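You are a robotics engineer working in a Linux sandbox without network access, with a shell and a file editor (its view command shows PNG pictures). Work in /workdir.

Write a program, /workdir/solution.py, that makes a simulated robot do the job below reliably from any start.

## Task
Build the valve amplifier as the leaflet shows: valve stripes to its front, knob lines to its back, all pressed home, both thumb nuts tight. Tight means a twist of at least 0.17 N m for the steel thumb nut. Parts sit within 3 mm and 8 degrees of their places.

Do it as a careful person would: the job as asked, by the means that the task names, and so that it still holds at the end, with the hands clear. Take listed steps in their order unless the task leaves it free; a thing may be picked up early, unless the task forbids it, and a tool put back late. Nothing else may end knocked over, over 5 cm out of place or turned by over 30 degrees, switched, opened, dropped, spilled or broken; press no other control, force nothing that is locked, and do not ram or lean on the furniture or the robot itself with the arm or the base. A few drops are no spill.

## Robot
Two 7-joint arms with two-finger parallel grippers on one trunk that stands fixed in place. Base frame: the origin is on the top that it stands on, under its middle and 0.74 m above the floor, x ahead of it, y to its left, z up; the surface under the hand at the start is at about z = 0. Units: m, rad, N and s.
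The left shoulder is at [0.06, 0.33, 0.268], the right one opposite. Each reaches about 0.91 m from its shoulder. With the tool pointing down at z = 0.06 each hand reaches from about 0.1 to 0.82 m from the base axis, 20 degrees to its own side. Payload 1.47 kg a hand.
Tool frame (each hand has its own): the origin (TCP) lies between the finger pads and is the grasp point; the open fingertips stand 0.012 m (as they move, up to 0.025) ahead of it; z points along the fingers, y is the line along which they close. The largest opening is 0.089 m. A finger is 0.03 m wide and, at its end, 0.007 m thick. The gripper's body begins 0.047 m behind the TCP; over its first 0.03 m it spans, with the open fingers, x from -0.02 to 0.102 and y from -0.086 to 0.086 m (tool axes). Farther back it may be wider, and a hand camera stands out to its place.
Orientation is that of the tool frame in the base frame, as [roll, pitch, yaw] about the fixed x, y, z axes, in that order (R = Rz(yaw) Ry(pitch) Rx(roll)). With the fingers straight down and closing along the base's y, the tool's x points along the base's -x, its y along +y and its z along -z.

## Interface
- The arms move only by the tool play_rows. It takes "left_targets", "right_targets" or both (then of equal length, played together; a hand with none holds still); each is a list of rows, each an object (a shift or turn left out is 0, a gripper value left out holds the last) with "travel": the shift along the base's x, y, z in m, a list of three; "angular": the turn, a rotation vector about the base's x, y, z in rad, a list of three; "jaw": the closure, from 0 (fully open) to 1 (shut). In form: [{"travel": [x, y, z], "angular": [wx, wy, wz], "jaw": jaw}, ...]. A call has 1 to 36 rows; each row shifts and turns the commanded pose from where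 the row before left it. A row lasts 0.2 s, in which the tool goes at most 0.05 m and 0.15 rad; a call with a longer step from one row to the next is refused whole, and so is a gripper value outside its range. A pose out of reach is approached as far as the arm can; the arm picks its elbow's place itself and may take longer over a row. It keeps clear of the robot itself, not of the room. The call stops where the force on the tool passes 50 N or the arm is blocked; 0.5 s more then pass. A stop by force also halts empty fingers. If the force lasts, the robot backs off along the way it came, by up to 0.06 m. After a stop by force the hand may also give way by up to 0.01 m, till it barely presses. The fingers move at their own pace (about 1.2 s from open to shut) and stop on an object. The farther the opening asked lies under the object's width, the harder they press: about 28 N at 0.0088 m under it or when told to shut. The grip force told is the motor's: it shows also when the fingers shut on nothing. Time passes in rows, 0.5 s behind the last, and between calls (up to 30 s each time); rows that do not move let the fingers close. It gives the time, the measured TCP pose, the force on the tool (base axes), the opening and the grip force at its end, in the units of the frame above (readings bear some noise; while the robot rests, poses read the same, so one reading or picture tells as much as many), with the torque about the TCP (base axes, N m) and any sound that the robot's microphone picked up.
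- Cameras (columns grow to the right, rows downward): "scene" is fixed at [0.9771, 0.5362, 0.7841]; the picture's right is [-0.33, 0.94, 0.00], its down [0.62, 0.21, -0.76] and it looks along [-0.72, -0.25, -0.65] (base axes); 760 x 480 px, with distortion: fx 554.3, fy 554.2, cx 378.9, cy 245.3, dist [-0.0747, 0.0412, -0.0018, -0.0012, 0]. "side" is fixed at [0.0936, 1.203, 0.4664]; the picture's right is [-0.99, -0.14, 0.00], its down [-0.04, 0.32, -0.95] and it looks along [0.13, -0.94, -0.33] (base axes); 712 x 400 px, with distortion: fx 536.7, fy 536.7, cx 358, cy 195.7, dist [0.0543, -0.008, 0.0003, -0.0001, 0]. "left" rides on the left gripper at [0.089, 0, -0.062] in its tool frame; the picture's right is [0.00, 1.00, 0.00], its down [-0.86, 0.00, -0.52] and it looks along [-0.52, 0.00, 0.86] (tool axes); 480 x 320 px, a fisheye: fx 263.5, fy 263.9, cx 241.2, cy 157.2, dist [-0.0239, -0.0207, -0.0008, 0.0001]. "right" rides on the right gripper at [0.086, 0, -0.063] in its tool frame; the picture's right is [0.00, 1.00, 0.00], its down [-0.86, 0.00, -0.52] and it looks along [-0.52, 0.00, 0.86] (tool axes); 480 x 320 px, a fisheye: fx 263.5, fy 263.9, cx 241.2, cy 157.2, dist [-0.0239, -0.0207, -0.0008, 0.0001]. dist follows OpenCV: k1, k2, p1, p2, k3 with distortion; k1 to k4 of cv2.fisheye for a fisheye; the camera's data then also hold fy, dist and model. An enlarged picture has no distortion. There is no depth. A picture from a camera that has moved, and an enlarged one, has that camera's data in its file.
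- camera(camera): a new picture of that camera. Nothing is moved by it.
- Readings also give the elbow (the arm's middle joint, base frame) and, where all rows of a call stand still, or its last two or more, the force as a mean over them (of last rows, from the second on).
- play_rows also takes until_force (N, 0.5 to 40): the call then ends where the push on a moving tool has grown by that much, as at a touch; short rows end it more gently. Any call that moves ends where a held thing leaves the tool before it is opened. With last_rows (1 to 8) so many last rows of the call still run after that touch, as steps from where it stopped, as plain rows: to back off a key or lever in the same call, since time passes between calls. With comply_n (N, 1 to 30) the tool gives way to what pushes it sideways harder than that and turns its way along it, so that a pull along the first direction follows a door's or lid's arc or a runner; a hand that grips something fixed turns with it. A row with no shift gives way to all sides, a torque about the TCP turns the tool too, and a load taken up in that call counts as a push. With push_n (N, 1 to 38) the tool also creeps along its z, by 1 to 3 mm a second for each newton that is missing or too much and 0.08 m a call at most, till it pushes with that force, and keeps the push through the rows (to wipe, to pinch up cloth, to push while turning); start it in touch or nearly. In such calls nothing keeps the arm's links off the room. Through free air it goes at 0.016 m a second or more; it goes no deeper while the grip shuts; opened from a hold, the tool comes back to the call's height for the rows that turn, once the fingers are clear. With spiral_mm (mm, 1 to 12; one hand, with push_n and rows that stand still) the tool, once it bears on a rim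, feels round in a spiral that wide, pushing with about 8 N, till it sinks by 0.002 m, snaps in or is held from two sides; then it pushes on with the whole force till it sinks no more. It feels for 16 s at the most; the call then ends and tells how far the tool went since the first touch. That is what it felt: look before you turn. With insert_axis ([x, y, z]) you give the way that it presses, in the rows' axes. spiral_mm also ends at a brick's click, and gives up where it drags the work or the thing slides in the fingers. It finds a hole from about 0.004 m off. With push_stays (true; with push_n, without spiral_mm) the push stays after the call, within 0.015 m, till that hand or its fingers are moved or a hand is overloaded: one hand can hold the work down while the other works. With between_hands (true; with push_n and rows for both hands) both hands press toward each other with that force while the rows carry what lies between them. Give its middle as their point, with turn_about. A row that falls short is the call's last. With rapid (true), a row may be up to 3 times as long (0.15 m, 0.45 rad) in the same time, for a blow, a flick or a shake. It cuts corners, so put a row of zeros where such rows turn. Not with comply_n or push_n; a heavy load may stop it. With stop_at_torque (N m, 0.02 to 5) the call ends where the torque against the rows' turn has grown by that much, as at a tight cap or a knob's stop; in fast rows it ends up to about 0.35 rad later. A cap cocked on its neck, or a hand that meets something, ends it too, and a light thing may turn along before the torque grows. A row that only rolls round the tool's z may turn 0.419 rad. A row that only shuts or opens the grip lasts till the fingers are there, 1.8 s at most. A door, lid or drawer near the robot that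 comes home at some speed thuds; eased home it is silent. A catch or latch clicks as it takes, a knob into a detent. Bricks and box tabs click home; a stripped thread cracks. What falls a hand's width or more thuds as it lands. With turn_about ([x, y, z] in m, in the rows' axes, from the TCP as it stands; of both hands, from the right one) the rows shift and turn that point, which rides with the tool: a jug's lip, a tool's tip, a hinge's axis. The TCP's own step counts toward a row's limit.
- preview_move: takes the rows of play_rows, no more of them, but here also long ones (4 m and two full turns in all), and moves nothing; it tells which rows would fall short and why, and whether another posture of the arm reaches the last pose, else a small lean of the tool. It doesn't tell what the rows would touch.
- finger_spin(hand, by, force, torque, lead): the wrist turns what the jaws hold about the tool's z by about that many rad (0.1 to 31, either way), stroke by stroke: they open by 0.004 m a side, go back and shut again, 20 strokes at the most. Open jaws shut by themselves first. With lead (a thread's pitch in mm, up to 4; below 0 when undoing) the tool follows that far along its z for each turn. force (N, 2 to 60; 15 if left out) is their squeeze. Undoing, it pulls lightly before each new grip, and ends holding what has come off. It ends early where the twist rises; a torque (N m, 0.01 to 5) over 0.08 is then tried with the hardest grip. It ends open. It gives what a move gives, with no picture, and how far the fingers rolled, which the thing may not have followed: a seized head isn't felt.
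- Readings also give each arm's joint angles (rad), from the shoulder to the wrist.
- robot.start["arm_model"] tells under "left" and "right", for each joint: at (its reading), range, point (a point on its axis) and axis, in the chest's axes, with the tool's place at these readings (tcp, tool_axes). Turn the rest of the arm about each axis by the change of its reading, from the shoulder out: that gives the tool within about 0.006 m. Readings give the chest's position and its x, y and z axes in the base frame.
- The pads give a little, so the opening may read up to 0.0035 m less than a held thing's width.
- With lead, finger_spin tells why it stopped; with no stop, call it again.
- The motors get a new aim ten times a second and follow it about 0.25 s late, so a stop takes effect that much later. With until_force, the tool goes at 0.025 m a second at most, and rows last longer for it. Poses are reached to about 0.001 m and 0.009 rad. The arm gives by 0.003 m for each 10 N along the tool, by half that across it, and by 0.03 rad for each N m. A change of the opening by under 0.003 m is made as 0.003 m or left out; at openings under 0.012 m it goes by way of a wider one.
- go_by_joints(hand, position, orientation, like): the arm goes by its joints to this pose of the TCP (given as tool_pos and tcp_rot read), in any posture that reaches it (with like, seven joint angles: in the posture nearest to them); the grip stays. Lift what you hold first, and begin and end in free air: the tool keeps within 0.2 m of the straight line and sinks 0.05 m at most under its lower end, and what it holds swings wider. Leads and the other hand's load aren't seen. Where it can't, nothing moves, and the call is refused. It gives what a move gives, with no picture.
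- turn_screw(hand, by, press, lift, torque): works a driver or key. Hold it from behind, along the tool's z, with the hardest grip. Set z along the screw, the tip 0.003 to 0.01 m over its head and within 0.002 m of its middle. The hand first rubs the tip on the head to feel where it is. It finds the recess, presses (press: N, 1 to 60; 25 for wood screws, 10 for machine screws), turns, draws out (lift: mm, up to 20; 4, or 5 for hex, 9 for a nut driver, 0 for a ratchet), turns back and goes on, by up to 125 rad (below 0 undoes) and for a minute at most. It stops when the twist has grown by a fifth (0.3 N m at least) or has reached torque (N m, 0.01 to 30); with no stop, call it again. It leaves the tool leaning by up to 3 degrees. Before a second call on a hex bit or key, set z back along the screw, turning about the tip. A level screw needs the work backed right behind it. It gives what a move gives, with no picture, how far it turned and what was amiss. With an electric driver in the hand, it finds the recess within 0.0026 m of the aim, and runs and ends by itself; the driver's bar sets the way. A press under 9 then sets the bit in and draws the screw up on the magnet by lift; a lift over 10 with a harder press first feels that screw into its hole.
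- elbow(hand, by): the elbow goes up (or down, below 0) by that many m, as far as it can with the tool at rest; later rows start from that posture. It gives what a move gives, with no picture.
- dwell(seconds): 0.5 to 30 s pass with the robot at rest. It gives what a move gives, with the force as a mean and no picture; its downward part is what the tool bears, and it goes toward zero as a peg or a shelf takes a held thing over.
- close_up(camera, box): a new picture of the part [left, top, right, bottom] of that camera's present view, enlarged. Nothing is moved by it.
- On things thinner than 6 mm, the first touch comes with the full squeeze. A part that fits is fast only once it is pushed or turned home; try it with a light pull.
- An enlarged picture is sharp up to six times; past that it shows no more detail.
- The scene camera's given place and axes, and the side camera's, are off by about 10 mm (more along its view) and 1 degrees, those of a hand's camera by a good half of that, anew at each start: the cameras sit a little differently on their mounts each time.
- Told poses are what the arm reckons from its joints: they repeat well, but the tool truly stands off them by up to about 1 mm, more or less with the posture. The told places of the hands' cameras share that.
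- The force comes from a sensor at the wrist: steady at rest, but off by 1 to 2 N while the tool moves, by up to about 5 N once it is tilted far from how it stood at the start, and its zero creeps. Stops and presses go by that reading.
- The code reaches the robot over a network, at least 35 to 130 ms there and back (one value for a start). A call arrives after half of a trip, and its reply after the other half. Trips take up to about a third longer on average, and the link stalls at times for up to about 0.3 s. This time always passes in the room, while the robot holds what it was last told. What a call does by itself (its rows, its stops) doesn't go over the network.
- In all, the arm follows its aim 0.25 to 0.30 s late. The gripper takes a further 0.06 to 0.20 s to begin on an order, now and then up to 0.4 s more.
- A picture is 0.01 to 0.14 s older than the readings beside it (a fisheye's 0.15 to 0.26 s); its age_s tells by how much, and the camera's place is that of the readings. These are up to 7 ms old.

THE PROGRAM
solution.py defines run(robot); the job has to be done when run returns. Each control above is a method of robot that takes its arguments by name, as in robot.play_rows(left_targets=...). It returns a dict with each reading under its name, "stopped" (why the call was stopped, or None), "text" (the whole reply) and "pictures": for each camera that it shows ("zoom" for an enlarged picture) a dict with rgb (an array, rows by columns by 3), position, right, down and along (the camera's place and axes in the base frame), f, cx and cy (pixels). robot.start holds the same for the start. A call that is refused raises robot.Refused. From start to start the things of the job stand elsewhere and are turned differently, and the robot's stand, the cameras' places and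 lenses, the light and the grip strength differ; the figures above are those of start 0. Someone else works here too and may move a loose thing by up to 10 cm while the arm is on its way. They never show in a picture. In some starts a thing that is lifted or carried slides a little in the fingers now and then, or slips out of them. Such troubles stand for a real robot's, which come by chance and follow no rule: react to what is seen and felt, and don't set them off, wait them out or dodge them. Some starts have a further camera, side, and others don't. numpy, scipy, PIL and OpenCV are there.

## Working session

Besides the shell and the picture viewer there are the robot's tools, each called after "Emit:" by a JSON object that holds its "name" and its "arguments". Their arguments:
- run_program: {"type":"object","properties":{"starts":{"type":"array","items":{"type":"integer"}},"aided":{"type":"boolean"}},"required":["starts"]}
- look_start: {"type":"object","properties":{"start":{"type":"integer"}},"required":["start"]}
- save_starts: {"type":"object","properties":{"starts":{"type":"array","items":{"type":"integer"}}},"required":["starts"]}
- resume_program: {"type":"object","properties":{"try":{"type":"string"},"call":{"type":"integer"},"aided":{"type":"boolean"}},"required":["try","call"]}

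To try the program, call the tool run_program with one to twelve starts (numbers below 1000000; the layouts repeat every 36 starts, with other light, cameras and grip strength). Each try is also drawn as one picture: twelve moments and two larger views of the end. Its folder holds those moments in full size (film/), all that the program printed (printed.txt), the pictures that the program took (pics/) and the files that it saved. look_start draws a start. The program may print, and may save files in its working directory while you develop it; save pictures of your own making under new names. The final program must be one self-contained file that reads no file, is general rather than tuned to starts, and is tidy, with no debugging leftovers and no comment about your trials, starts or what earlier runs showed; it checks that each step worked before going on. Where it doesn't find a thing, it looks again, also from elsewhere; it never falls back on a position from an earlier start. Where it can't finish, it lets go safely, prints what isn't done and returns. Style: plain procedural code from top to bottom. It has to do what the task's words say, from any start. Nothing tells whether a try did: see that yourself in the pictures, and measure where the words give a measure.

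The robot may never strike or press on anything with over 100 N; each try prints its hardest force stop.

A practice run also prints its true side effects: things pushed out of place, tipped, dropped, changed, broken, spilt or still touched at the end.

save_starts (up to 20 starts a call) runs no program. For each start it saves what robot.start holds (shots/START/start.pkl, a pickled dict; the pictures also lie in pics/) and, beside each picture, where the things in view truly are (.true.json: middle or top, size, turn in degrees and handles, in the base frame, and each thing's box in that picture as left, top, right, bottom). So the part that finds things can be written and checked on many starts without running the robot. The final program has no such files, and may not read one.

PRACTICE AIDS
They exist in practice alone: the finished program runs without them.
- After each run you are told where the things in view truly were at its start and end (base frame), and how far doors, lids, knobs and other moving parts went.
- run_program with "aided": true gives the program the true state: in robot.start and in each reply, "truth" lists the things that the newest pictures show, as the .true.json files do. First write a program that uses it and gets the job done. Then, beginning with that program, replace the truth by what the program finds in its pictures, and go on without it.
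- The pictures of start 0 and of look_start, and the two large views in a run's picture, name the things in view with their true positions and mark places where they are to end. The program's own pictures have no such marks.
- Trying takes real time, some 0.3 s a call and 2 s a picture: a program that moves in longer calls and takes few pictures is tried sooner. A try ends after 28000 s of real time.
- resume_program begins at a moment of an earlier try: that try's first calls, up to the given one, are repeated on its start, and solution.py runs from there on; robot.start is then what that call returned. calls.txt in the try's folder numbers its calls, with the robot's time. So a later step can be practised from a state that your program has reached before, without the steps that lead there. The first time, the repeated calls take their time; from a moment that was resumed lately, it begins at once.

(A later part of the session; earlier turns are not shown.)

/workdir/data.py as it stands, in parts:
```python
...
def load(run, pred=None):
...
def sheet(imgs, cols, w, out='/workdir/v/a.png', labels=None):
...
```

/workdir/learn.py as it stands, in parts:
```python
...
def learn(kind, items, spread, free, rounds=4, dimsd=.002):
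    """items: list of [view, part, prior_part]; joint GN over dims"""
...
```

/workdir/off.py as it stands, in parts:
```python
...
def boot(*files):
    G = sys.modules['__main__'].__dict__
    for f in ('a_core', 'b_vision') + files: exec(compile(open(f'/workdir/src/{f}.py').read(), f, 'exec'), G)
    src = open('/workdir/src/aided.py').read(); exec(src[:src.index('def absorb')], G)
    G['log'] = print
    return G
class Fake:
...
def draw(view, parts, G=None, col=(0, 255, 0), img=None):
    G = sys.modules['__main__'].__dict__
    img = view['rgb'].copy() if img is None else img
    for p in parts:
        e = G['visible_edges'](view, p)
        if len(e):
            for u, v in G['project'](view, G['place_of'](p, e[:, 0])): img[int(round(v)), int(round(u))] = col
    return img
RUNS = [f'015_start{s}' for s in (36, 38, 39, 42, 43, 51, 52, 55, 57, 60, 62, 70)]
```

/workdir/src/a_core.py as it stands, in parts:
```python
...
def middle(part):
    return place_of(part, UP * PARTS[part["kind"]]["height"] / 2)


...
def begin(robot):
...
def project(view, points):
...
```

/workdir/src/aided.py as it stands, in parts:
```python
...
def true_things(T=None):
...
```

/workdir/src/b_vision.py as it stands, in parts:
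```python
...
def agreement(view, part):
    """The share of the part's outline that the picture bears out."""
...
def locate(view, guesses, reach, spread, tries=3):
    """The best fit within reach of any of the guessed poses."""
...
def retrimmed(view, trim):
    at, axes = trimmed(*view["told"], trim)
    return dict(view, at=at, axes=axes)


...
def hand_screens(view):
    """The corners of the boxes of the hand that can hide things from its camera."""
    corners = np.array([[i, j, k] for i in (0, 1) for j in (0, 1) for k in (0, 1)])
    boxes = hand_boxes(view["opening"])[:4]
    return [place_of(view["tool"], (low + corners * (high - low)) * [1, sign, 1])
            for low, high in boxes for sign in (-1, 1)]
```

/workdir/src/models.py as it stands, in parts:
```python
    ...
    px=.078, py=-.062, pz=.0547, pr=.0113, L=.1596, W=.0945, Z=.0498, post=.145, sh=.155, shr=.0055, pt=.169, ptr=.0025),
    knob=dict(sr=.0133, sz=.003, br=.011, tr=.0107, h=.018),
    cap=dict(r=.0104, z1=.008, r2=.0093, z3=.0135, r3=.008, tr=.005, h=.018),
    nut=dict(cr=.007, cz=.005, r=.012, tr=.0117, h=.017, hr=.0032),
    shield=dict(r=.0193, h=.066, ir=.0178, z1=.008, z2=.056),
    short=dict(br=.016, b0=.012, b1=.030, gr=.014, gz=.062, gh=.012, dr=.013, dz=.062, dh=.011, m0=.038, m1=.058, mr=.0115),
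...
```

```bash
cd /workdir; cat off.py data.py learn.py prep.py p.sh; cat src/aided.py src/dev.py
```

```text
"""offline harness: exec the sources, give helpers"""
import sys, time
from data import *
def boot(*files):
    G = sys.modules['__main__'].__dict__
    for f in ('a_core', 'b_vision') + files: exec(compile(open(f'/workdir/src/{f}.py').read(), f, 'exec'), G)
    src = open('/workdir/src/aided.py').read(); exec(src[:src.index('def absorb')], G)
    G['log'] = print
    return G
class Fake:
    class Refused(Exception): pass
    def __init__(s, run): s.start = start(run)
def draw(view, parts, G=None, col=(0, 255, 0), img=None):
    G = sys.modules['__main__'].__dict__
    img = view['rgb'].copy() if img is None else img
    for p in parts:
        e = G['visible_edges'](view, p)
        if len(e):
            for u, v in G['project'](view, G['place_of'](p, e[:, 0])): img[int(round(v)), int(round(u))] = col
    return img
RUNS = [f'015_start{s}' for s in (36, 38, 39, 42, 43, 51, 52, 55, 57, 60, 62, 70)]
import pickle, glob, cv2, numpy as np
def load(run, pred=None):
    out = []
    with open(f'/workdir/runs/{run}/pics.pkl', 'rb') as f:
        while True:
            try: d = pickle.load(f)
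            except Exception: break
            if pred is None or pred(d):
                d['rgb'] = cv2.imdecode(d['rgb'], 1); d['run'] = run; out.append(d)
    return out
def start(run): return pickle.load(open(f'/workdir/runs/{run}/start.pkl', 'rb'))
def sheet(imgs, cols, w, out='/workdir/v/a.png', labels=None):
    T = []
    for i, im in enumerate(imgs):
        im = cv2.resize(im, (w, int(round(w * im.shape[0] / im.shape[1]))), interpolation=cv2.INTER_AREA if im.shape[1] > w else cv2.INTER_CUBIC)
        if labels is not None:
            im = im.copy()
            for j, l in enumerate(str(labels[i]).split('\n')):
                cv2.putText(im, l, (2, 11 + 12 * j), 0, .38, (0, 0, 0), 3); cv2.putText(im, l, (2, 11 + 12 * j), 0, .38, (255, 255, 0), 1)
        T.append(im)
    h = max(t.shape[0] for t in T); rows = (len(T) + cols - 1) // cols
    M = np.zeros((rows * h, cols * w, 3), np.uint8)
    for i, t in enumerate(T): M[i // cols * h:i // cols * h + t.shape[0], i % cols * w:i % cols * w + w] = t
    cv2.imwrite(out, M[..., ::-1])
import sys
from scipy.spatial import cKDTree
import numpy as np
def learn(kind, items, spread, free, rounds=4, dimsd=.002):
    """items: list of [view, part, prior_part]; joint GN over dims"""
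    G = sys.modules['__main__']
    D = G.DIM[kind]; spread = np.maximum(np.array(spread, float), 1e-6)
    for it in range(rounds):
        data = []
        for item in items:
            view, part, prior = item
            edges = G.visible_edges(view, part)
            if len(edges) < 20: continue
            uv, ac = G.in_picture(view, part, edges)
            width = 2.2 if it < rounds - 2 else 1.4
            off = np.arange(-5, 5.01, .5); votes = G.responses(view, uv, ac, off) ** 2 * np.exp(-.5 * (off / width) ** 2) / 2
            tot = votes.sum(1) + 1e-6; w = tot / (tot + .4); r = votes @ off / tot * 1.3
            J = np.array([((G.project(view, G.place_of(G.shifted(part, e[:3], e[3:]), edges[:, 0])) - uv) * ac).sum(1) / 1e-3 for e in np.diag(spread) * 1e-3]).T
            x0 = np.r_[G.shifted(part, 0)['p'] - prior['p'], G.Rotation.from_matrix(part['R'] @ prior['R'].T).as_rotvec()] / spread
            data.append(dict(item=item, uv=uv, ac=ac, w=w / 4, r=r, J=J, x0=np.clip(x0, -5, 5), K=[], edges=edges))
        for name in free:
            eps = 5e-5; D[name] += eps; G.rebuild(kind)
            for d in data:
                view, part, _ = d['item']
                e = G.outline(kind, G.local(part, view['at']))
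                dist, j = cKDTree(e[:, 0]).query(d['edges'][:, 0])
                uv2, ac2 = G.in_picture(view, part, e[j])
                k = ((uv2 - d['uv']) * G.unit(ac2 * np.sign((ac2 * d['ac']).sum(1))[:, None] + d['ac'])).sum(1) / eps * dimsd
                k[(abs((ac2 * d['ac']).sum(1)) < .9) | (dist > .0011) | (abs(k) > 4 * dimsd / G.pixel_size(view, part['p']))] = 0
                d['K'].append(k)
            D[name] -= eps
        G.rebuild(kind)
        A = np.eye(len(free)) * 3; b = np.zeros(len(free))
        for d in data:
            K = np.array(d['K']).T.reshape(len(d['w']), len(free)); J = d['J']; w = d['w'][:, None]
            d['Hi'] = np.linalg.inv(J.T @ (w * J) + np.eye(6)); d['B'] = J.T @ (w * K); d['g'] = J.T @ (d['w'] * d['r']) - d['x0']
            A += K.T @ (w * K) - d['B'].T @ d['Hi'] @ d['B']; b += K.T @ (d['w'] * d['r']) - d['B'].T @ d['Hi'] @ d['g']
        step = np.clip(np.linalg.solve(A, b), -.4, .4)
        for n, s in zip(free, step): D[n] += s * dimsd
        G.rebuild(kind)
        for d in data:
            x = d['Hi'] @ (d['g'] - d['B'] @ step) * spread
            d['item'][1] = G.shifted(d['item'][1], x[:3], x[3:])
    sd = np.sqrt(np.diag(np.linalg.inv(A))) * dimsd
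    print(kind, len(data), 'score', np.mean([G.agreement(*d['item'][:2]) for d in data]).round(3), ' '.join(f'{n}={D[n]*1000:.2f}({s*1000:.2f})' for n, s in zip(free, sd)))
"""calibrate each run, store trims"""
from off import *
boot('models')
T = {}
for run in RUNS:
    begin(Fake(run))
    for hand in HANDS:
        V = load(run, lambda d: d['tag'] == 'calib' and d['hand'] == hand)
        if not V: continue
        S.chassis = ch = [t for t in true_things(V[0]['truth']) if t['kind'] == 'chassis'][0]
        sight = []
        for v in V:
            v['screens'] = hand_screens(v)
            c = locate(v, [ch], .014, [.003, .003, .004, .01, .01, .02]); sight.append((v, fit(v, c, [.003, .003, .004, .01, .01, .02], .0003)))
        trim, c = solve_trim(sight); T[run, hand] = trim; T[run, 'chassis'] = c
        t3, c3 = solve_trim(sight[1:4] + sight[5:])
        print(run, hand, (trim * 1000).round(1), 'ch', ((c['p'] - ch['p']) * 1000).round(1)[:2], np.degrees(wrap(heading(c['R'][:, 0]) - heading(ch['R'][:, 0]))).round(2), 'd4', ((t3 - trim) * 1000).round(1), min(s['score'] for _, s in sight).__round__(2))
pickle.dump(T, open('trims.pkl', 'wb'))
p () 
{ 
    awk -v a=$2 -v b=$3 '{match($2,/c[0-9]+/); n=substr($2,RSTART+1,RLENGTH-1)+0; if(n>=a&&n<=b) print}' runs/$1/log.txt | sed 's/the commanded pose.*//; s/stopped in row [0-9]* (left hand)://' | cut -c1-${4:-230};
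    echo
}


NAMES = {'cream knob': 'knob', 'red lamp cap': 'cap', 'short valve': 'short', 'tall valve': 'tall', 'fat valve': 'fat', 'valve shield': 'shield', 'valve guard': 'guard', 'steel thumb nut': 'nut', 'amplifier chassis': 'chassis', 'amplifier leaflet': 'leaflet'}
def true_things(T=None):
    out = []
    for t in (T if T is not None else TRUTH['last']):
        k = NAMES.get(t['name'])
        if not k: continue
        R = turn(UP * np.radians(t['yaw'])); c = np.array(t['centre'])
        if k == 'chassis': p = c * [1, 1, 0]
        elif k == 'leaflet': p = c * [1, 1, 0] - R[:, 1] * .0965
        else:
            if t['tilt'] > 30: R = R @ turn([0, np.radians(t['tilt']), 0])
            p = c - R[:, 2] * PARTS[k]['height'] / 2
        out.append(thing(k, p, R, tilt=t['tilt']))
    return out
def absorb(skip=None):
    for t in true_things():
        if t['kind'] == 'chassis':
            if S.chassis and apart(S.chassis['p'], t['p']) > .002: log('CHASSIS MOVED', S.chassis['p'], t['p'])
            S.chassis = t
        elif t['kind'] == 'leaflet': S.leaflet = t
        elif middle(t)[2] < .062 and not any(apart(middle(t), middle(o)) < .012 for o in S.loose): S.loose.append(t)
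def scan(hand, centre, psi, zooms=True):
    take_turn(hand); lean = .32
    R = orient(psi, lean); p = np.r_[centre[:2], .45] - R @ S.mount[hand][0]
    if hand in S.parked or S.aim[hand][0][2] < .3 or apart(S.aim[hand][0], p) > .3 or abs(wrap(attitude(hand)[0] - psi)) > 1: swing(hand, p, psi, lean)
    move(hand, [(p, psi, lean)], width=0.)
    if opening(hand) > .005: set_fingers(hand, 0)
    S.tag = 'survey'; snapshot(hand); absorb(); T = true_things()
    for u in (55, 225): snapshot(hand, [u, 0, u + 200, 200]); absorb()
    view = camera_at(hand, *tool(hand))
    for t in T if zooms else ():
        if t['kind'] in ('leaflet',): continue
        c = middle(t) if t['kind'] != 'chassis' else place_of(t, UP * .065); uv = project(view, c)
        if 70 < uv[0] < 410 and 12 < uv[1] < 190:
            S.tag = ('near', t['kind'], c)
            if t['kind'] == 'chassis': zoom(hand, place_of(t, [[-.12, 0, .065], [.12, 0, .065]]), .02)
            elif t['kind'] == 'guard': zoom(hand, place_of(t, [[-.16, 0, 0], [.16, 0, 0]]), .03)
            else: zoom(hand, c + np.random.randn(3) * .004, .06)
def survey():
    for y in (.7, .5, .3, .1, -.1): scan('left', np.array([.38, y, 0]), np.pi / 2 if y > .2 else -np.pi / 2)
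    if S.chassis['p'][1] < .1:
        for y in (-.3, -.5): scan('right', np.array([.38, y, 0]), -np.pi / 2)
def calibrate(hand):
    c = place_of(S.chassis, [0, 0, SOCKET_TOP]); az = bearing(hand, c); S.tag = 'calib'
    for psi, z in ((-2.1, .25), (-2.1, .14), (0, .14), (2.1, .14), (2.1, .25), (0, .25)):
        p = np.r_[c[:2], z] - compass(az + psi) * (.04 if z > .2 else 0)
        travel(hand, p, az + psi, 0, width=OPEN); rest(hand)
        zoom(hand, place_of(S.chassis, [[-.052, 0, SOCKET_TOP], [.052, 0, SOCKET_TOP]]), .03)
    S.calibrated.add(hand)
def choose(part, kind, seat):
    d = PARTS[kind]; goal = seated(kind, seat); cloud = obstacles([part]); best = None
    a, b = part['p'] + UP * d['grip'], goal['p'] + UP * d['grip']
    angles = np.radians(np.arange(0, 360, 10)); yaw, gyaw = heading(part['R'][:, 0]), heading(goal['R'][:, 0])
    ca = np.array([clearance(cloud, a, yaw + x, 0, d['width'] + .016) for x in angles]); cb = np.array([clearance(cloud, b, gyaw + x, 0, d['width'] + .008) for x in angles])
    for hand in HANDS:
        sa = np.array([strain(hand, a + .05 * UP, yaw + x) for x in angles]); sb = np.array([strain(hand, b + .05 * UP, gyaw + x) for x in angles])
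        A = np.maximum(0, .012 - ca) * 300 + sa ** 2 * 2 + (sa > 1) * 10; B = np.maximum(0, .012 - cb) * 300 + sb ** 2 * 2 + (sb > 1) * 10
        C = A[:, None] + B[None] + .15 * abs(wrist_turn(hand, a, yaw + angles)[:, None] - wrist_turn(hand, b, gyaw + angles)[None]) + .3 * (hand in S.parked) + 3 * (hand not in S.calibrated)
        if kind in VALVES or kind == 'knob': C = C + (1 - np.eye(36)) * 1e3
        if kind in VALVES: C = C + 3 * np.maximum(0, abs(wrap(angles + np.pi / 2)) - .9)[:, None]
        if kind == 'guard':
            ok = np.isin(np.arange(36), (0, 18)); C = C + (1 - np.outer(ok, ok)) * 1e3
        i, j = np.unravel_index(C.argmin(), C.shape)
        if best is None or C[i, j] < best[0]: best = (C[i, j], hand, yaw + angles[i], gyaw + angles[j], ca[i], cb[j], sa[i], sb[j])
    log('choose', kind, *best); return best[1:4]
def nearest(kind, p):
    T = [t for t in true_things() if t['kind'] == kind]
    return min(T, key=lambda t: np.linalg.norm(t['p'] - p)) if T else None
def do(name, kind, seat):
    d = PARTS[kind]
    C = [t for t in S.loose if t['kind'] == kind and t['R'][2, 2] > .9]
    if not C: log('NO PART', name); return True
    part = max(C, key=lambda t: middle(t)[2] * 0 - apart(t['p'], S.chassis['p']))
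    for k in range(3):
        hand, psi, gpsi = choose(part, kind, seat)
        a = part['p'] + UP * d['grip']; lift = max(.045, d['height'] - d['grip'] + .05)
        travel(hand, a + UP * lift, psi, width=d['width'] + .02)
        S.tag = ('pick', kind)
        if kind == 'guard': snapshot(hand)
        zoom(hand, place_of(part, [[0, 0, 0], [0, 0, d['height']]]), d['radius'] + (.018 if kind != 'guard' else .04))
        t = nearest(kind, part['p'])
        if t is not None and np.linalg.norm(t['p'] - part['p']) < .003: break
        scan(hand, part['p'], np.pi / 2 if bearing(hand, part['p']) > 0 else -np.pi / 2, False); S.tag = 'refind'; snapshot(hand)
        T = [t for t in true_things() if t['kind'] == kind and middle(t)[2] < .062 and not any(o is not part and apart(o['p'], t['p']) < .003 for o in S.loose)]
        log('MOVED', name, part['p'], [(t['p'].round(3).tolist(), t['tilt']) for t in T])
        S.loose = [o for o in S.loose if o is not part]
        if not T: return
        new = min(T, key=lambda t: apart(t['p'], part['p'])); S.loose = [o for o in S.loose if apart(o['p'], new['p']) > .012] + [new]; part = new
    if feel_along(hand, -UP * lift, 5, .004): log('BUMP at pick', name)
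    set_fingers(hand, 0)
    if abs(opening(hand) - d['width']) > .004: log('BAD GRIP', name, opening(hand)); set_fingers(hand, .06); rise(hand, .25); return
    S.loose = [t for t in S.loose if t is not part]
    p, R = tool(hand); S.held[hand] = thing(kind, (part['p'] - p) @ R, R.T @ part['R'])
    rise(hand, p[2] + .025, .01)
    if S.now['stopped']: log('LIFT STOP', S.now['stopped'])
    hover = place_of(S.chassis, seat) + UP * (d['grip'] + d['entry'] + .02)
    travel(hand, hover, gpsi)
    for k in range(2):
        S.tag = ('held', kind); p, R = tool(hand); mine = thing(kind, p + R @ S.held[hand]['p'], R @ S.held[hand]['R'])
        zoom(hand, place_of(mine, [[0, 0, 0], [0, 0, d['height']]]), d['radius'] + (.008 if kind != 'guard' else .04)); t = nearest(kind, mine['p'])
        S.tag = ('target', kind, seat)
        zoom(hand, place_of(S.chassis, np.array(seat) + UP * d['entry']), .05); old = S.chassis; absorb()
        if apart(old['p'], S.chassis['p']) < .003: break
        travel(hand, place_of(S.chassis, seat) + UP * (d['grip'] + d['entry'] + .02), gpsi + heading(S.chassis['R'][:, 0]) - heading(old['R'][:, 0]))
    off = (t['p'] - mine['p']) @ R
    log('INHAND', name, off * 1000, 'tilt', t['tilt'], 'yaw', np.degrees(wrap(heading(t['R'][:, 0]) - heading(mine['R'][:, 0]))), 'SLID' if np.linalg.norm(off) > .003 else '')
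    goal = place_of(S.chassis, seat); p, psi = S.aim[hand][0], attitude(hand)[0]
    move(hand, [(p + np.r_[(goal - t['p'])[:2], max(0, goal[2] + d['entry'] + .004 - t['p'][2]) - max(0, t['p'][2] - goal[2] - d['entry'] - .004)], psi, 0)], .01)
    hang = p[2] - t['p'][2]
    feel_along(hand, -UP * (d['entry'] + .008), 3, .0015)
    depth = lambda: tool(hand)[0][2] - hang - goal[2]
    if kind in VALVES + ('knob', 'cap'):
        r = play(hand, [{}] * 8, push_n=25) if depth() < .004 else {'text': ''}
        if 'snap' not in r['text']: r = play(hand, [{}] * 8, push_n=25, spiral_mm=4)
        if 'snap' not in r['text']: r = play(hand, [{}] * 8, push_n=30)
        log('RESULT', name, 'snap' in r['text'], depth())
    else:
        for k in range(3):
            if depth() > .002: play(hand, [{}] * 8, push_n=8, spiral_mm=4)
        log('RESULT', name, depth())
    S.held[hand] = None
    if kind == 'nut':
        set_fingers(hand, .034); p = S.aim[hand][0]; move(hand, [(np.r_[p[:2], .198], attitude(hand)[0], 0)], .005)
        for k in range(0):
            r = act('finger_spin', hand=hand, by=31, force=15, torque=.25, lead=1.); S.aim[hand] = tool(hand)
            if r['stopped']: break
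    else:
        set_fingers(hand, d['width'] + .009)
    S.fitted.append((name, kind, seat))
    rise(hand, goal[2] + d['height'] + .05, .02); rest(hand); S.tag = ('done', kind, seat)
    zoom(hand, goal + UP * d['height'] / 2, .06); t = nearest(kind, goal)
    log('SEATED', name, (t['p'] - goal) * 1000, t['tilt'], np.degrees(wrap(heading(t['R'][:, 0]) - heading(S.chassis['R'][:, 0]))))
    return True
def run(robot):
    begin(robot)
    survey()
    if S.leaflet is None: S.leaflet = thing('leaflet', [S.chassis['p'][0] + .21, S.chassis['p'][1], 0], turn(-UP * np.pi / 2))
    for hand in ('left', 'right') if S.chassis['p'][1] < .1 else ('left',):
        try: calibrate(hand)
        except Setback as e: log('SETBACK calib', e)
    for step in STEPS:
        for attempt in range(2):
            try:
                if do(*step): break
            except Setback as e:
                log('SETBACK', step[0], e)
                for hand in HANDS:
                    if hand not in S.parked:
                        try:
                            S.tag = 'setback'; snapshot(hand); log('TRUTH', opening(hand), [(t['kind'], middle(t).round(3).tolist(), t['tilt']) for t in true_things() if t['kind'] == step[1]])
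                            S.held[hand] = None; p = S.aim[hand][0]; set_fingers(hand, min(OPEN, opening(hand) + .02)); rise(hand, .3)
                            scan(hand, np.r_[.35, p[1], 0], np.pi / 2 if bearing(hand, p) > 0 else -np.pi / 2, False); S.tag = 'dropped'; snapshot(hand)
                            T = [t for t in true_things() if t['kind'] == step[1]]
                            log('AFTER', [(t['kind'], middle(t).round(3).tolist(), t['tilt']) for t in T])
                            for t in T: S.tag = ('near', t['kind'], middle(t)); zoom(hand, middle(t), .06)
                        except Setback as e: log('SETBACK in handler', e); return
    for hand in HANDS: park(hand)


# ======== development wrapper ========
import pickle, sys, time, traceback
_LOG = open('log.txt', 'w')
_PICS = open('pics.pkl', 'wb')
_N = [0]
TRUTH = {}
def log(*a):
    print(f"[{S.now['time_s']:.0f}s c{_N[0]}]", *[np.round(x, 4).tolist() if isinstance(x, (np.ndarray, np.floating, float)) else x for x in a], file=_LOG, flush=True)
_act, _snapshot, _run = act, snapshot, run
def act(control, **a):
    _N[0] += 1
    r = _act(control, **a)
    if 'truth' in r: TRUTH['last'] = r['truth']
    if control not in ('camera', 'close_up', 'preview_move'):
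        h = a.get('hand') or ('left' if 'left_targets' in a else 'right')
        extra = [l[:170] for l in r['text'].split('\n') if not l.startswith(('left_', 'right_', 'chest', 'time_s', 'stops so far')) and 'joints allow' not in l]
        st = [f.name for f in traceback.extract_stack()[:-1] if f.name not in ('play', 'move', 'run', '<module>', '_run_code', '_run_module_as_main') and not f.name.startswith('_')]
        log(' .', '/'.join(st[-2:]), h[0], r[h + '_tool_pos'], 'F', r[h + '_wrist_force'], 'w', r[h + '_gripper_width'], 'q3,7', r[h + '_joint angles'][2], r[h + '_joint angles'][6], *extra)
    return r
def snapshot(hand, box=None):
    v = _snapshot(hand, box)
    st = [f.name for f in traceback.extract_stack()[:-1] if f.name not in ('zoom', 'run', '<module>', '_run_code', '_run_module_as_main')]
    d = dict(v, rgb=cv2.imencode('.png', v['rgb'])[1], truth=TRUTH.get('last'), tag=getattr(S, 'tag', None), stack=st, call=_N[0], time=S.now['time_s'],
             state=dict(trim=dict(S.trim), chassis=S.chassis, leaflet=S.leaflet, loose=S.loose, fitted=S.fitted, held=S.held))
    pickle.dump(d, _PICS); _PICS.flush()
    return v
def run(robot):
    t0 = time.time()
    pickle.dump({k: v for k, v in robot.start.items()}, open('start.pkl', 'wb'))
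    try:
        _run(robot)
    finally:
        log('END cpu', time.process_time(), 'real', time.time() - t0)
```

View /workdir/start0/pics/000_scene.png

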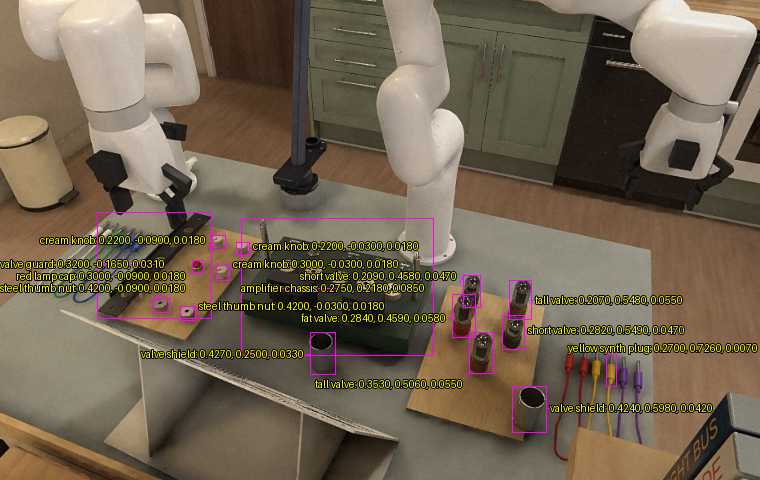

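```bash
cd /workdir; cat > l1.py <<'EOF'
from off import *
from learn import learn
boot('models')
T = pickle.load(open('trims.pkl','rb'))
SP = dict(pick=[.002,.002,.001,.01,.01,1e-6], held=[.002,.002,.002,.02,.02,1e-6], done=[.002,.002,.001,.01,.01,1e-6])
def items(kind, tags=('pick','held','done')):
    out=[]
    for run in RUNS:
        begin(Fake(run))
        for v in load(run, lambda d: isinstance(d['tag'],tuple) and d['tag'][0] in tags and d['tag'][1]==kind and d['dist'] is None):
            if (run,v['hand']) not in T: continue
            v = retrimmed(v, T[run,v['hand']]); v['screens']=hand_screens(v)
            c=[t for t in true_things(v['truth']) if t['kind']==kind]
            if not c: continue
            t=min(c,key=lambda t: np.linalg.norm(project(v,middle(t))-240))
            if t['tilt']>8 or np.linalg.norm(project(v,middle(t))-240)>120: continue
            out.append([v,t,t])
    return out
if __name__=='__main__':
    ims=[];L=[]
    for kind in ('knob','cap','nut','shield'):
        I=items(kind)
        for tag in ('pick','held','done'):
            v,t,_=[i for i in I if i[0]['tag'][0]==tag][1]
            t=locate(v,[t],.003,SP[tag])
            ims.append(draw(v,[t]));L.append(f"{kind} {tag} {t['score']:.2f}")
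    sheet(ims,3,400,labels=L)
EOF
python3 l1.py
```

```text
(no output)
```

View /workdir/v/a.png

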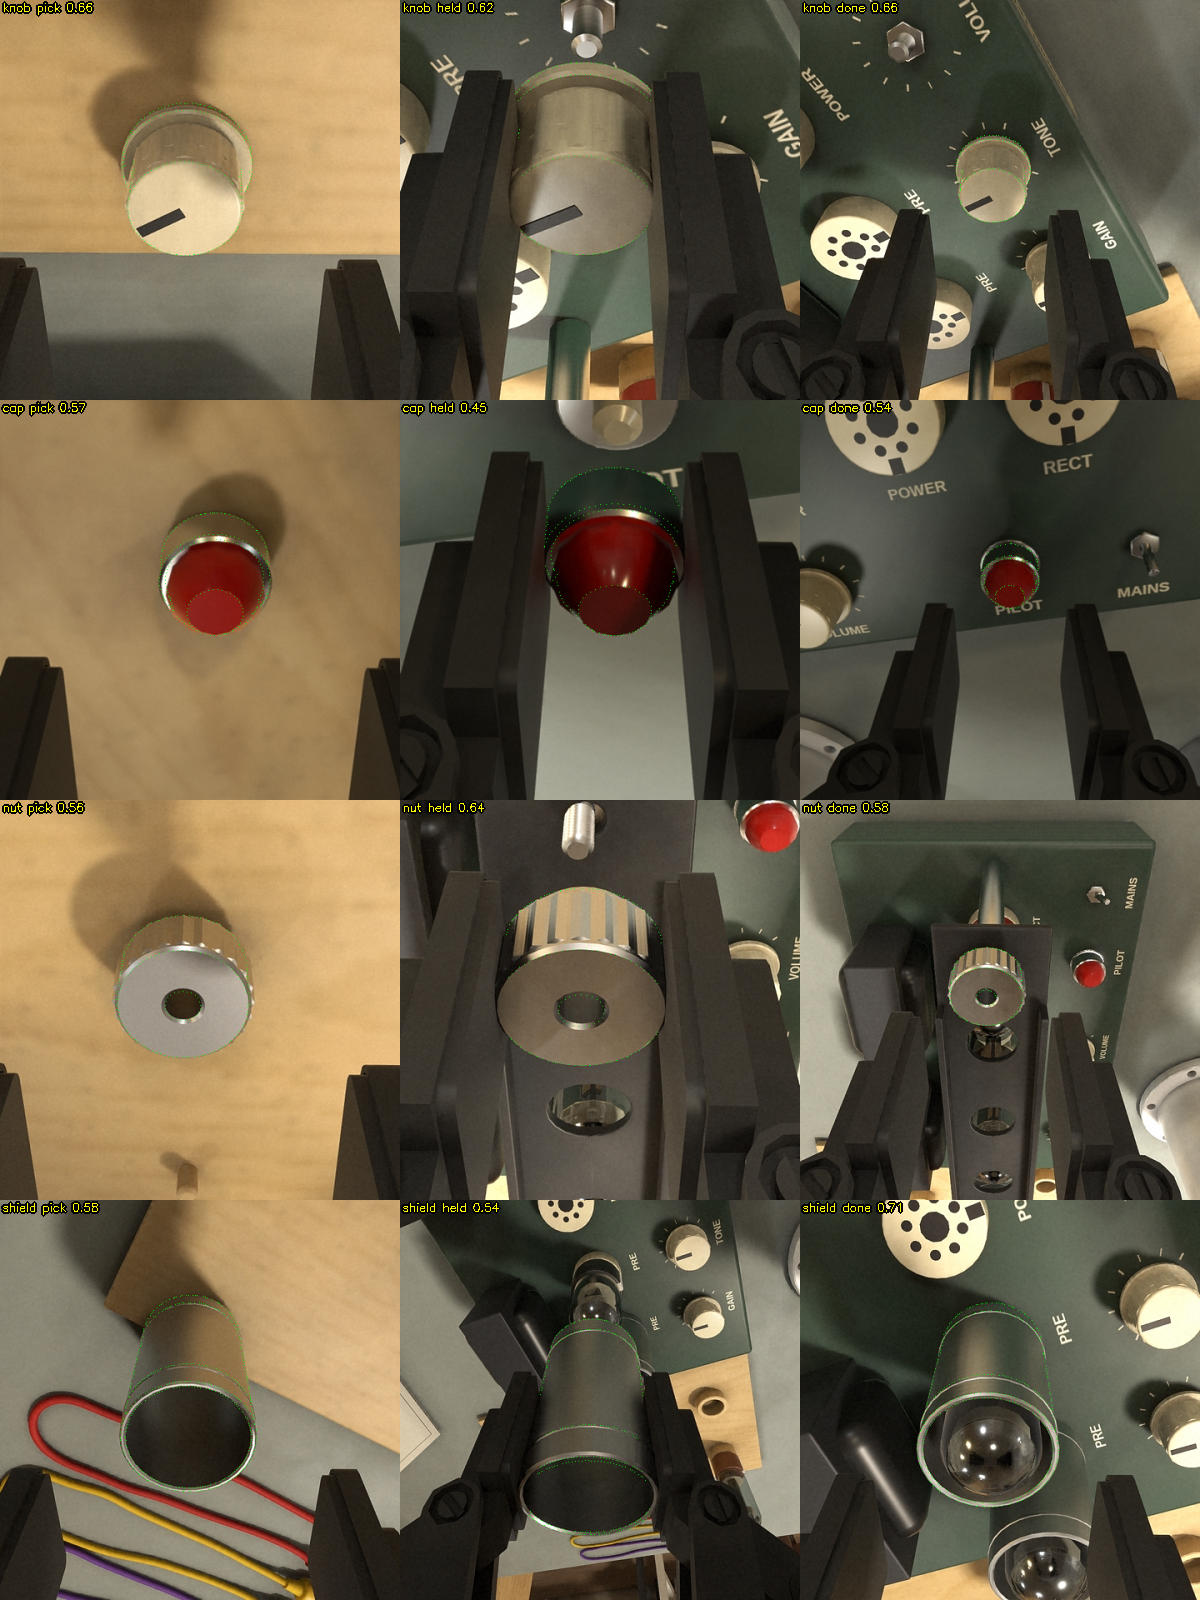

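```bash
cd /workdir; cat > l2.py <<'EOF'
from l1 import *
import sys
FREE=dict(knob='sr sz br tr h', cap='r z1 r2 z3 r3 tr h', nut='cz r tr h hr', shield='r h ir z1 z2')
ims=[];L=[]
for kind in FREE:
    I=items(kind); print(kind,len(I))
    J=[]
    for it in I:
        it[1]=locate(it[0],[it[1]],.002,SP[it[0]['tag'][0]],2)
        if it[1]['score']>.35: J.append(it)
    learn(kind,J,[.001,.001,.0008,.006,.006,1e-6],FREE[kind].split(),rounds=7)
    for tag in ('pick','held','done'):
        K=[i for i in J if i[0]['tag'][0]==tag]
        E=np.array([(middle(i[1])-middle(i[2]))*1000 for i in K]); print(tag,len(K),E.mean(0).round(2),E.std(0).round(2),np.round(np.quantile([agreement(*i[:2]) for i in K],[0,.1,.5]),2))
        v,t,_=K[3]; ims.append(draw(v,[t]));L.append(f"{kind} {tag} {agreement(v,t):.2f}")
sheet(ims,3,400,labels=L)
EOF
time python3 l2.py
```

```text
Traceback (most recent call last):
  File "/workdir/l2.py", line 6, in <module>
    I=items(kind); print(kind,len(I))
  File "/workdir/l1.py", line 9, in items
    begin(Fake(run))
    ^^^^^
NameError: name 'begin' is not defined

real	0m0.404s
user	0m0.575s
sys	0m0.028s
```

View /workdir/v/a.png

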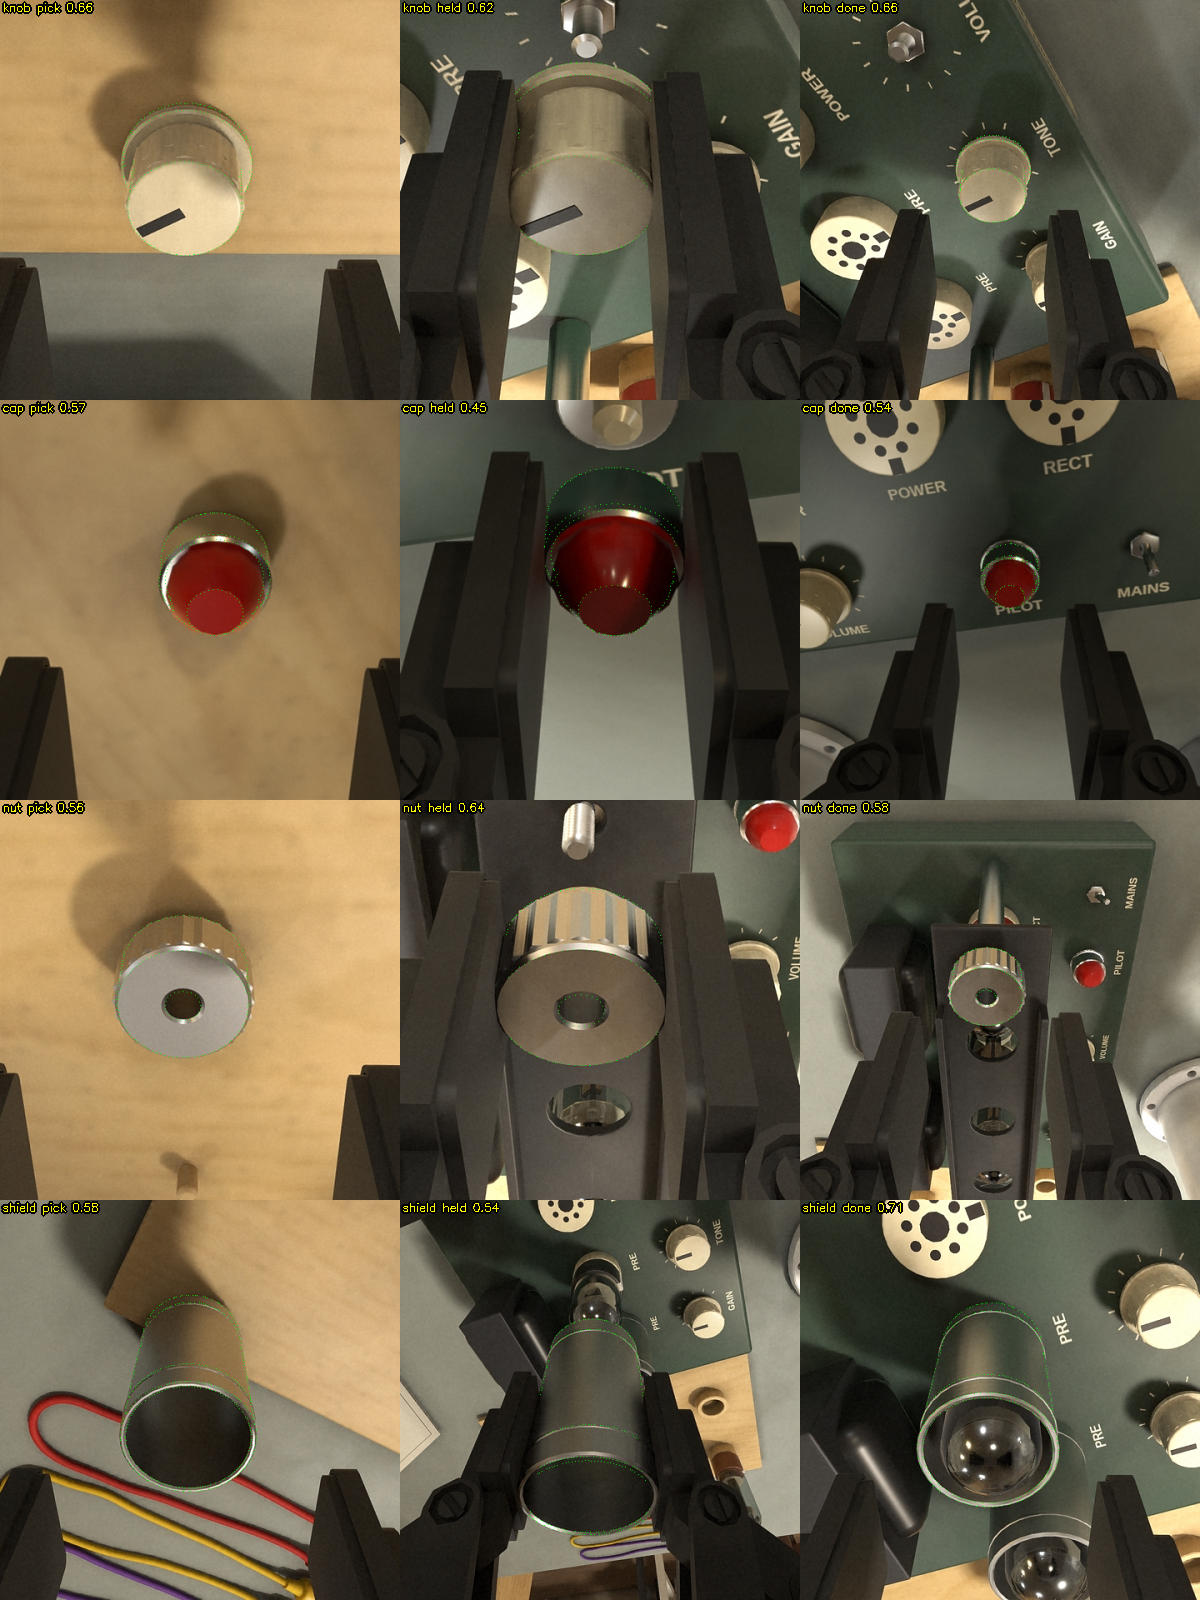

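```bash
cd /workdir; sed -i "s/^from l1 import \*/exec(open('l1.py').read().split('if __name__')[0])/" l2.py; time python3 l2.py
```

```text
knob 96
knob 96 score 0.648 sr=13.40(0.01) sz=2.89(0.02) br=11.38(0.03) tr=10.76(0.01) h=17.77(0.03)
pick 35 [ 0.13 -0.    0.25] [0.79 0.68 0.83] [0.59 0.61 0.65]
held 31 [-0.19  0.17 -0.72] [0.89 0.77 0.26] [0.52 0.54 0.58]
done 30 [ 0.23 -0.44  0.39] [0.37 0.42 0.28] [0.43 0.67 0.71]
cap 33
cap 33 score 0.587 r=10.46(0.02) z1=8.78(0.04) r2=9.38(0.02) z3=12.34(0.11) r3=8.75(0.06) tr=4.91(0.02) h=17.54(0.04)
pick 11 [-0.11 -0.23 -0.18] [0.5  0.68 0.31] [0.56 0.56 0.58]
held 11 [-0.04 -0.27  0.35] [0.42 0.53 0.3 ] [0.48 0.54 0.6 ]
done 11 [-0.07 -0.29  0.31] [0.32 0.58 0.28] [0.53 0.57 0.58]
nut 62
nut 62 score 0.625 cz=4.72(0.19) r=12.16(0.02) tr=11.89(0.02) h=17.03(0.17) hr=3.94(0.01)
pick 23 [ 0.07 -0.18 -0.61] [0.58 0.59 0.27] [0.51 0.53 0.61]
held 20 [ 0.11 -0.    0.03] [0.48 0.52 0.37] [0.66 0.68 0.73]
done 19 [0.34 0.07 0.7 ] [0.4  0.56 0.33] [0.47 0.49 0.56]
shield 46
shield 45 score 0.623 r=19.34(0.02) h=65.36(0.09) ir=17.93(0.02) z1=9.12(0.10) z2=57.28(0.10)
pick 16 [ 0.2  -0.07 -0.26] [0.48 0.64 0.42] [0.54 0.55 0.63]
held 14 [ 0.22  0.06 -0.25] [0.42 0.59 0.36] [0.55 0.56 0.62]
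done 15 [0.32 0.03 0.28] [0.47 0.68 0.36] [0.48 0.54 0.64]
real	0m32.613s
user	0m31.858s
sys	0m0.945s
```

View /workdir/v/a.png

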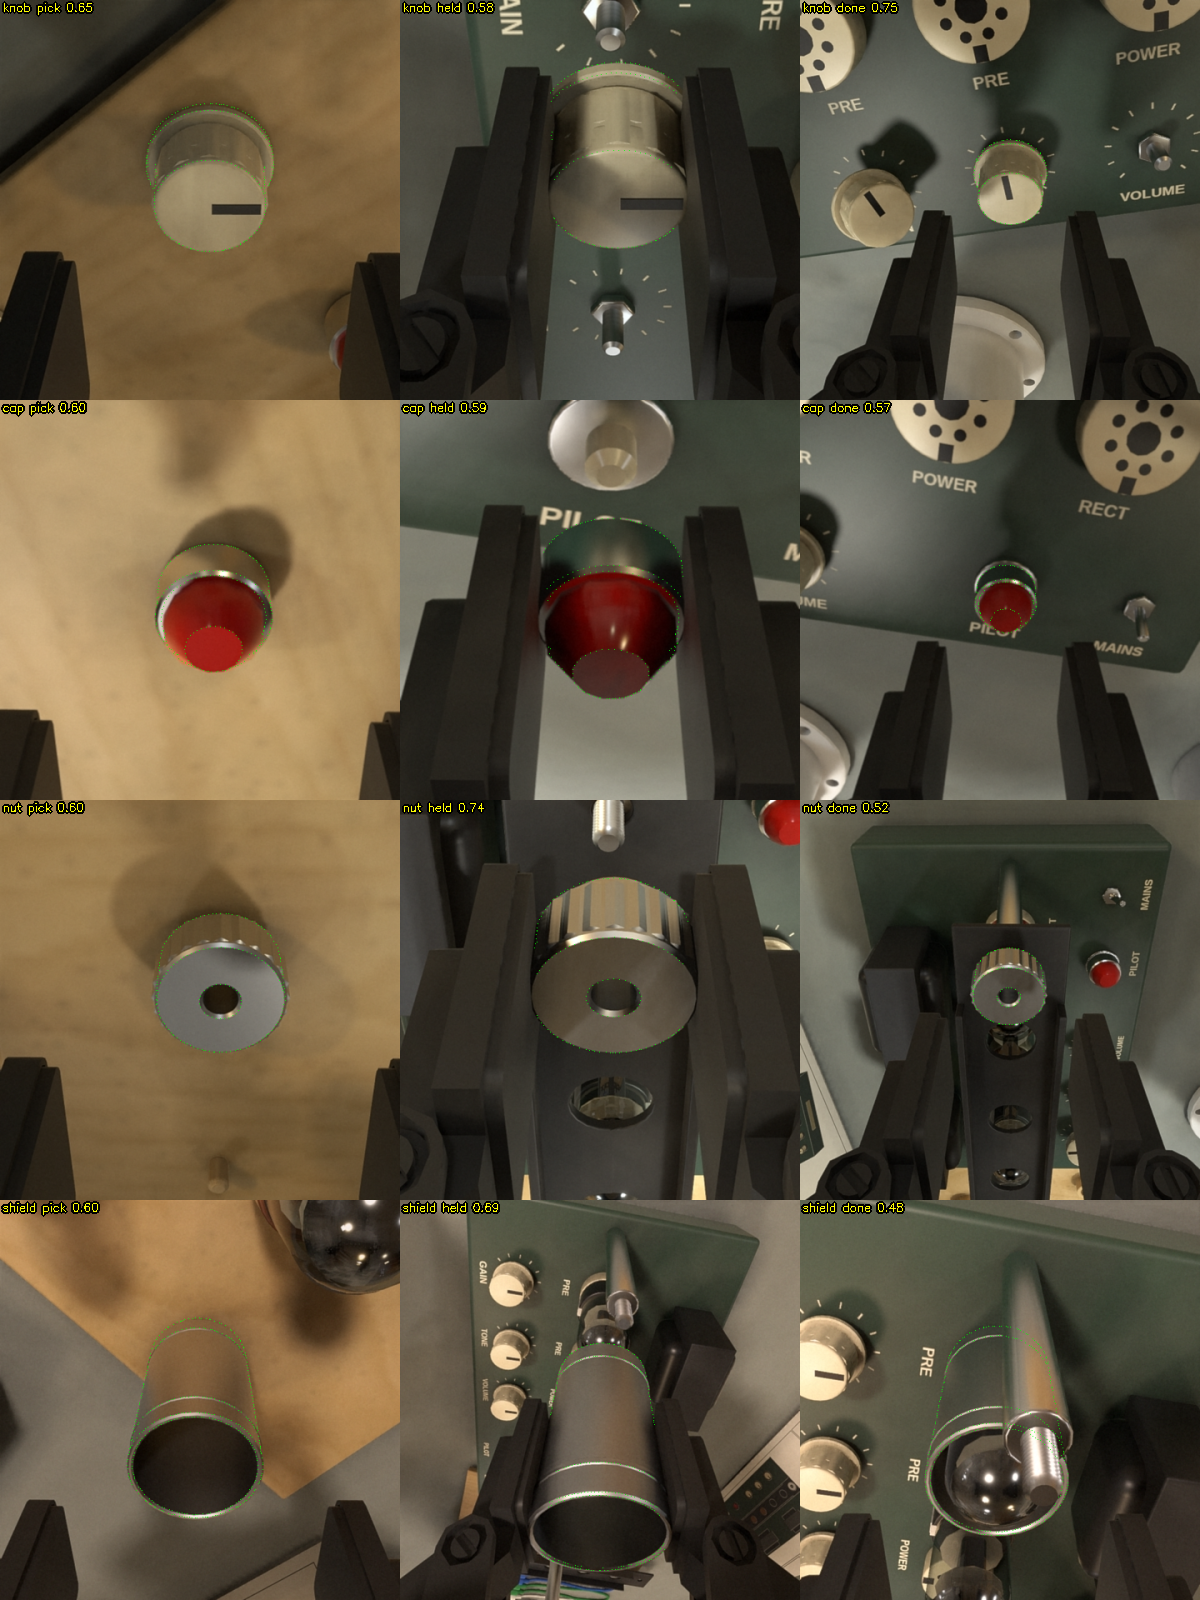

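```bash
cd /workdir; python3 - <<'EOF'
s=open('src/models.py').read()
s=s.replace("knob=dict(sr=.0133, sz=.003, br=.011, tr=.0107, h=.018)","knob=dict(sr=.0134, sz=.003, br=.0114, tr=.0108, h=.0178)")
s=s.replace("cap=dict(r=.0104, z1=.008, r2=.0093, z3=.0135, r3=.008, tr=.005, h=.018)","cap=dict(r=.0105, z1=.0088, r2=.0094, z3=.0123, r3=.0088, tr=.0049, h=.0176)")
s=s.replace("nut=dict(cr=.007, cz=.005, r=.012, tr=.0117, h=.017, hr=.0032)","nut=dict(cr=.007, cz=.0047, r=.0122, tr=.0119, h=.017, hr=.0039)")
s=s.replace("shield=dict(r=.0193, h=.066, ir=.0178, z1=.008, z2=.056)","shield=dict(r=.0193, h=.0656, ir=.0179, z1=.009, z2=.0573)")
open('src/models.py','w').write(s)
EOF
cat > l3.py <<'EOF'
exec(open('l1.py').read().split('if __name__')[0])
ims=[];L=[]
for kind in ('short','tall','fat'):
    I=items(kind)
    for tag in ('pick','held','done'):
        v,t,_=[i for i in I if i[0]['tag'][0]==tag][2]
        ims.append(draw(v,[t]));L.append(f"{kind} {tag} {agreement(v,t):.2f}")
sheet(ims,3,480,labels=L)
EOF
python3 l3.py && echo ok
```

```text
ok
```

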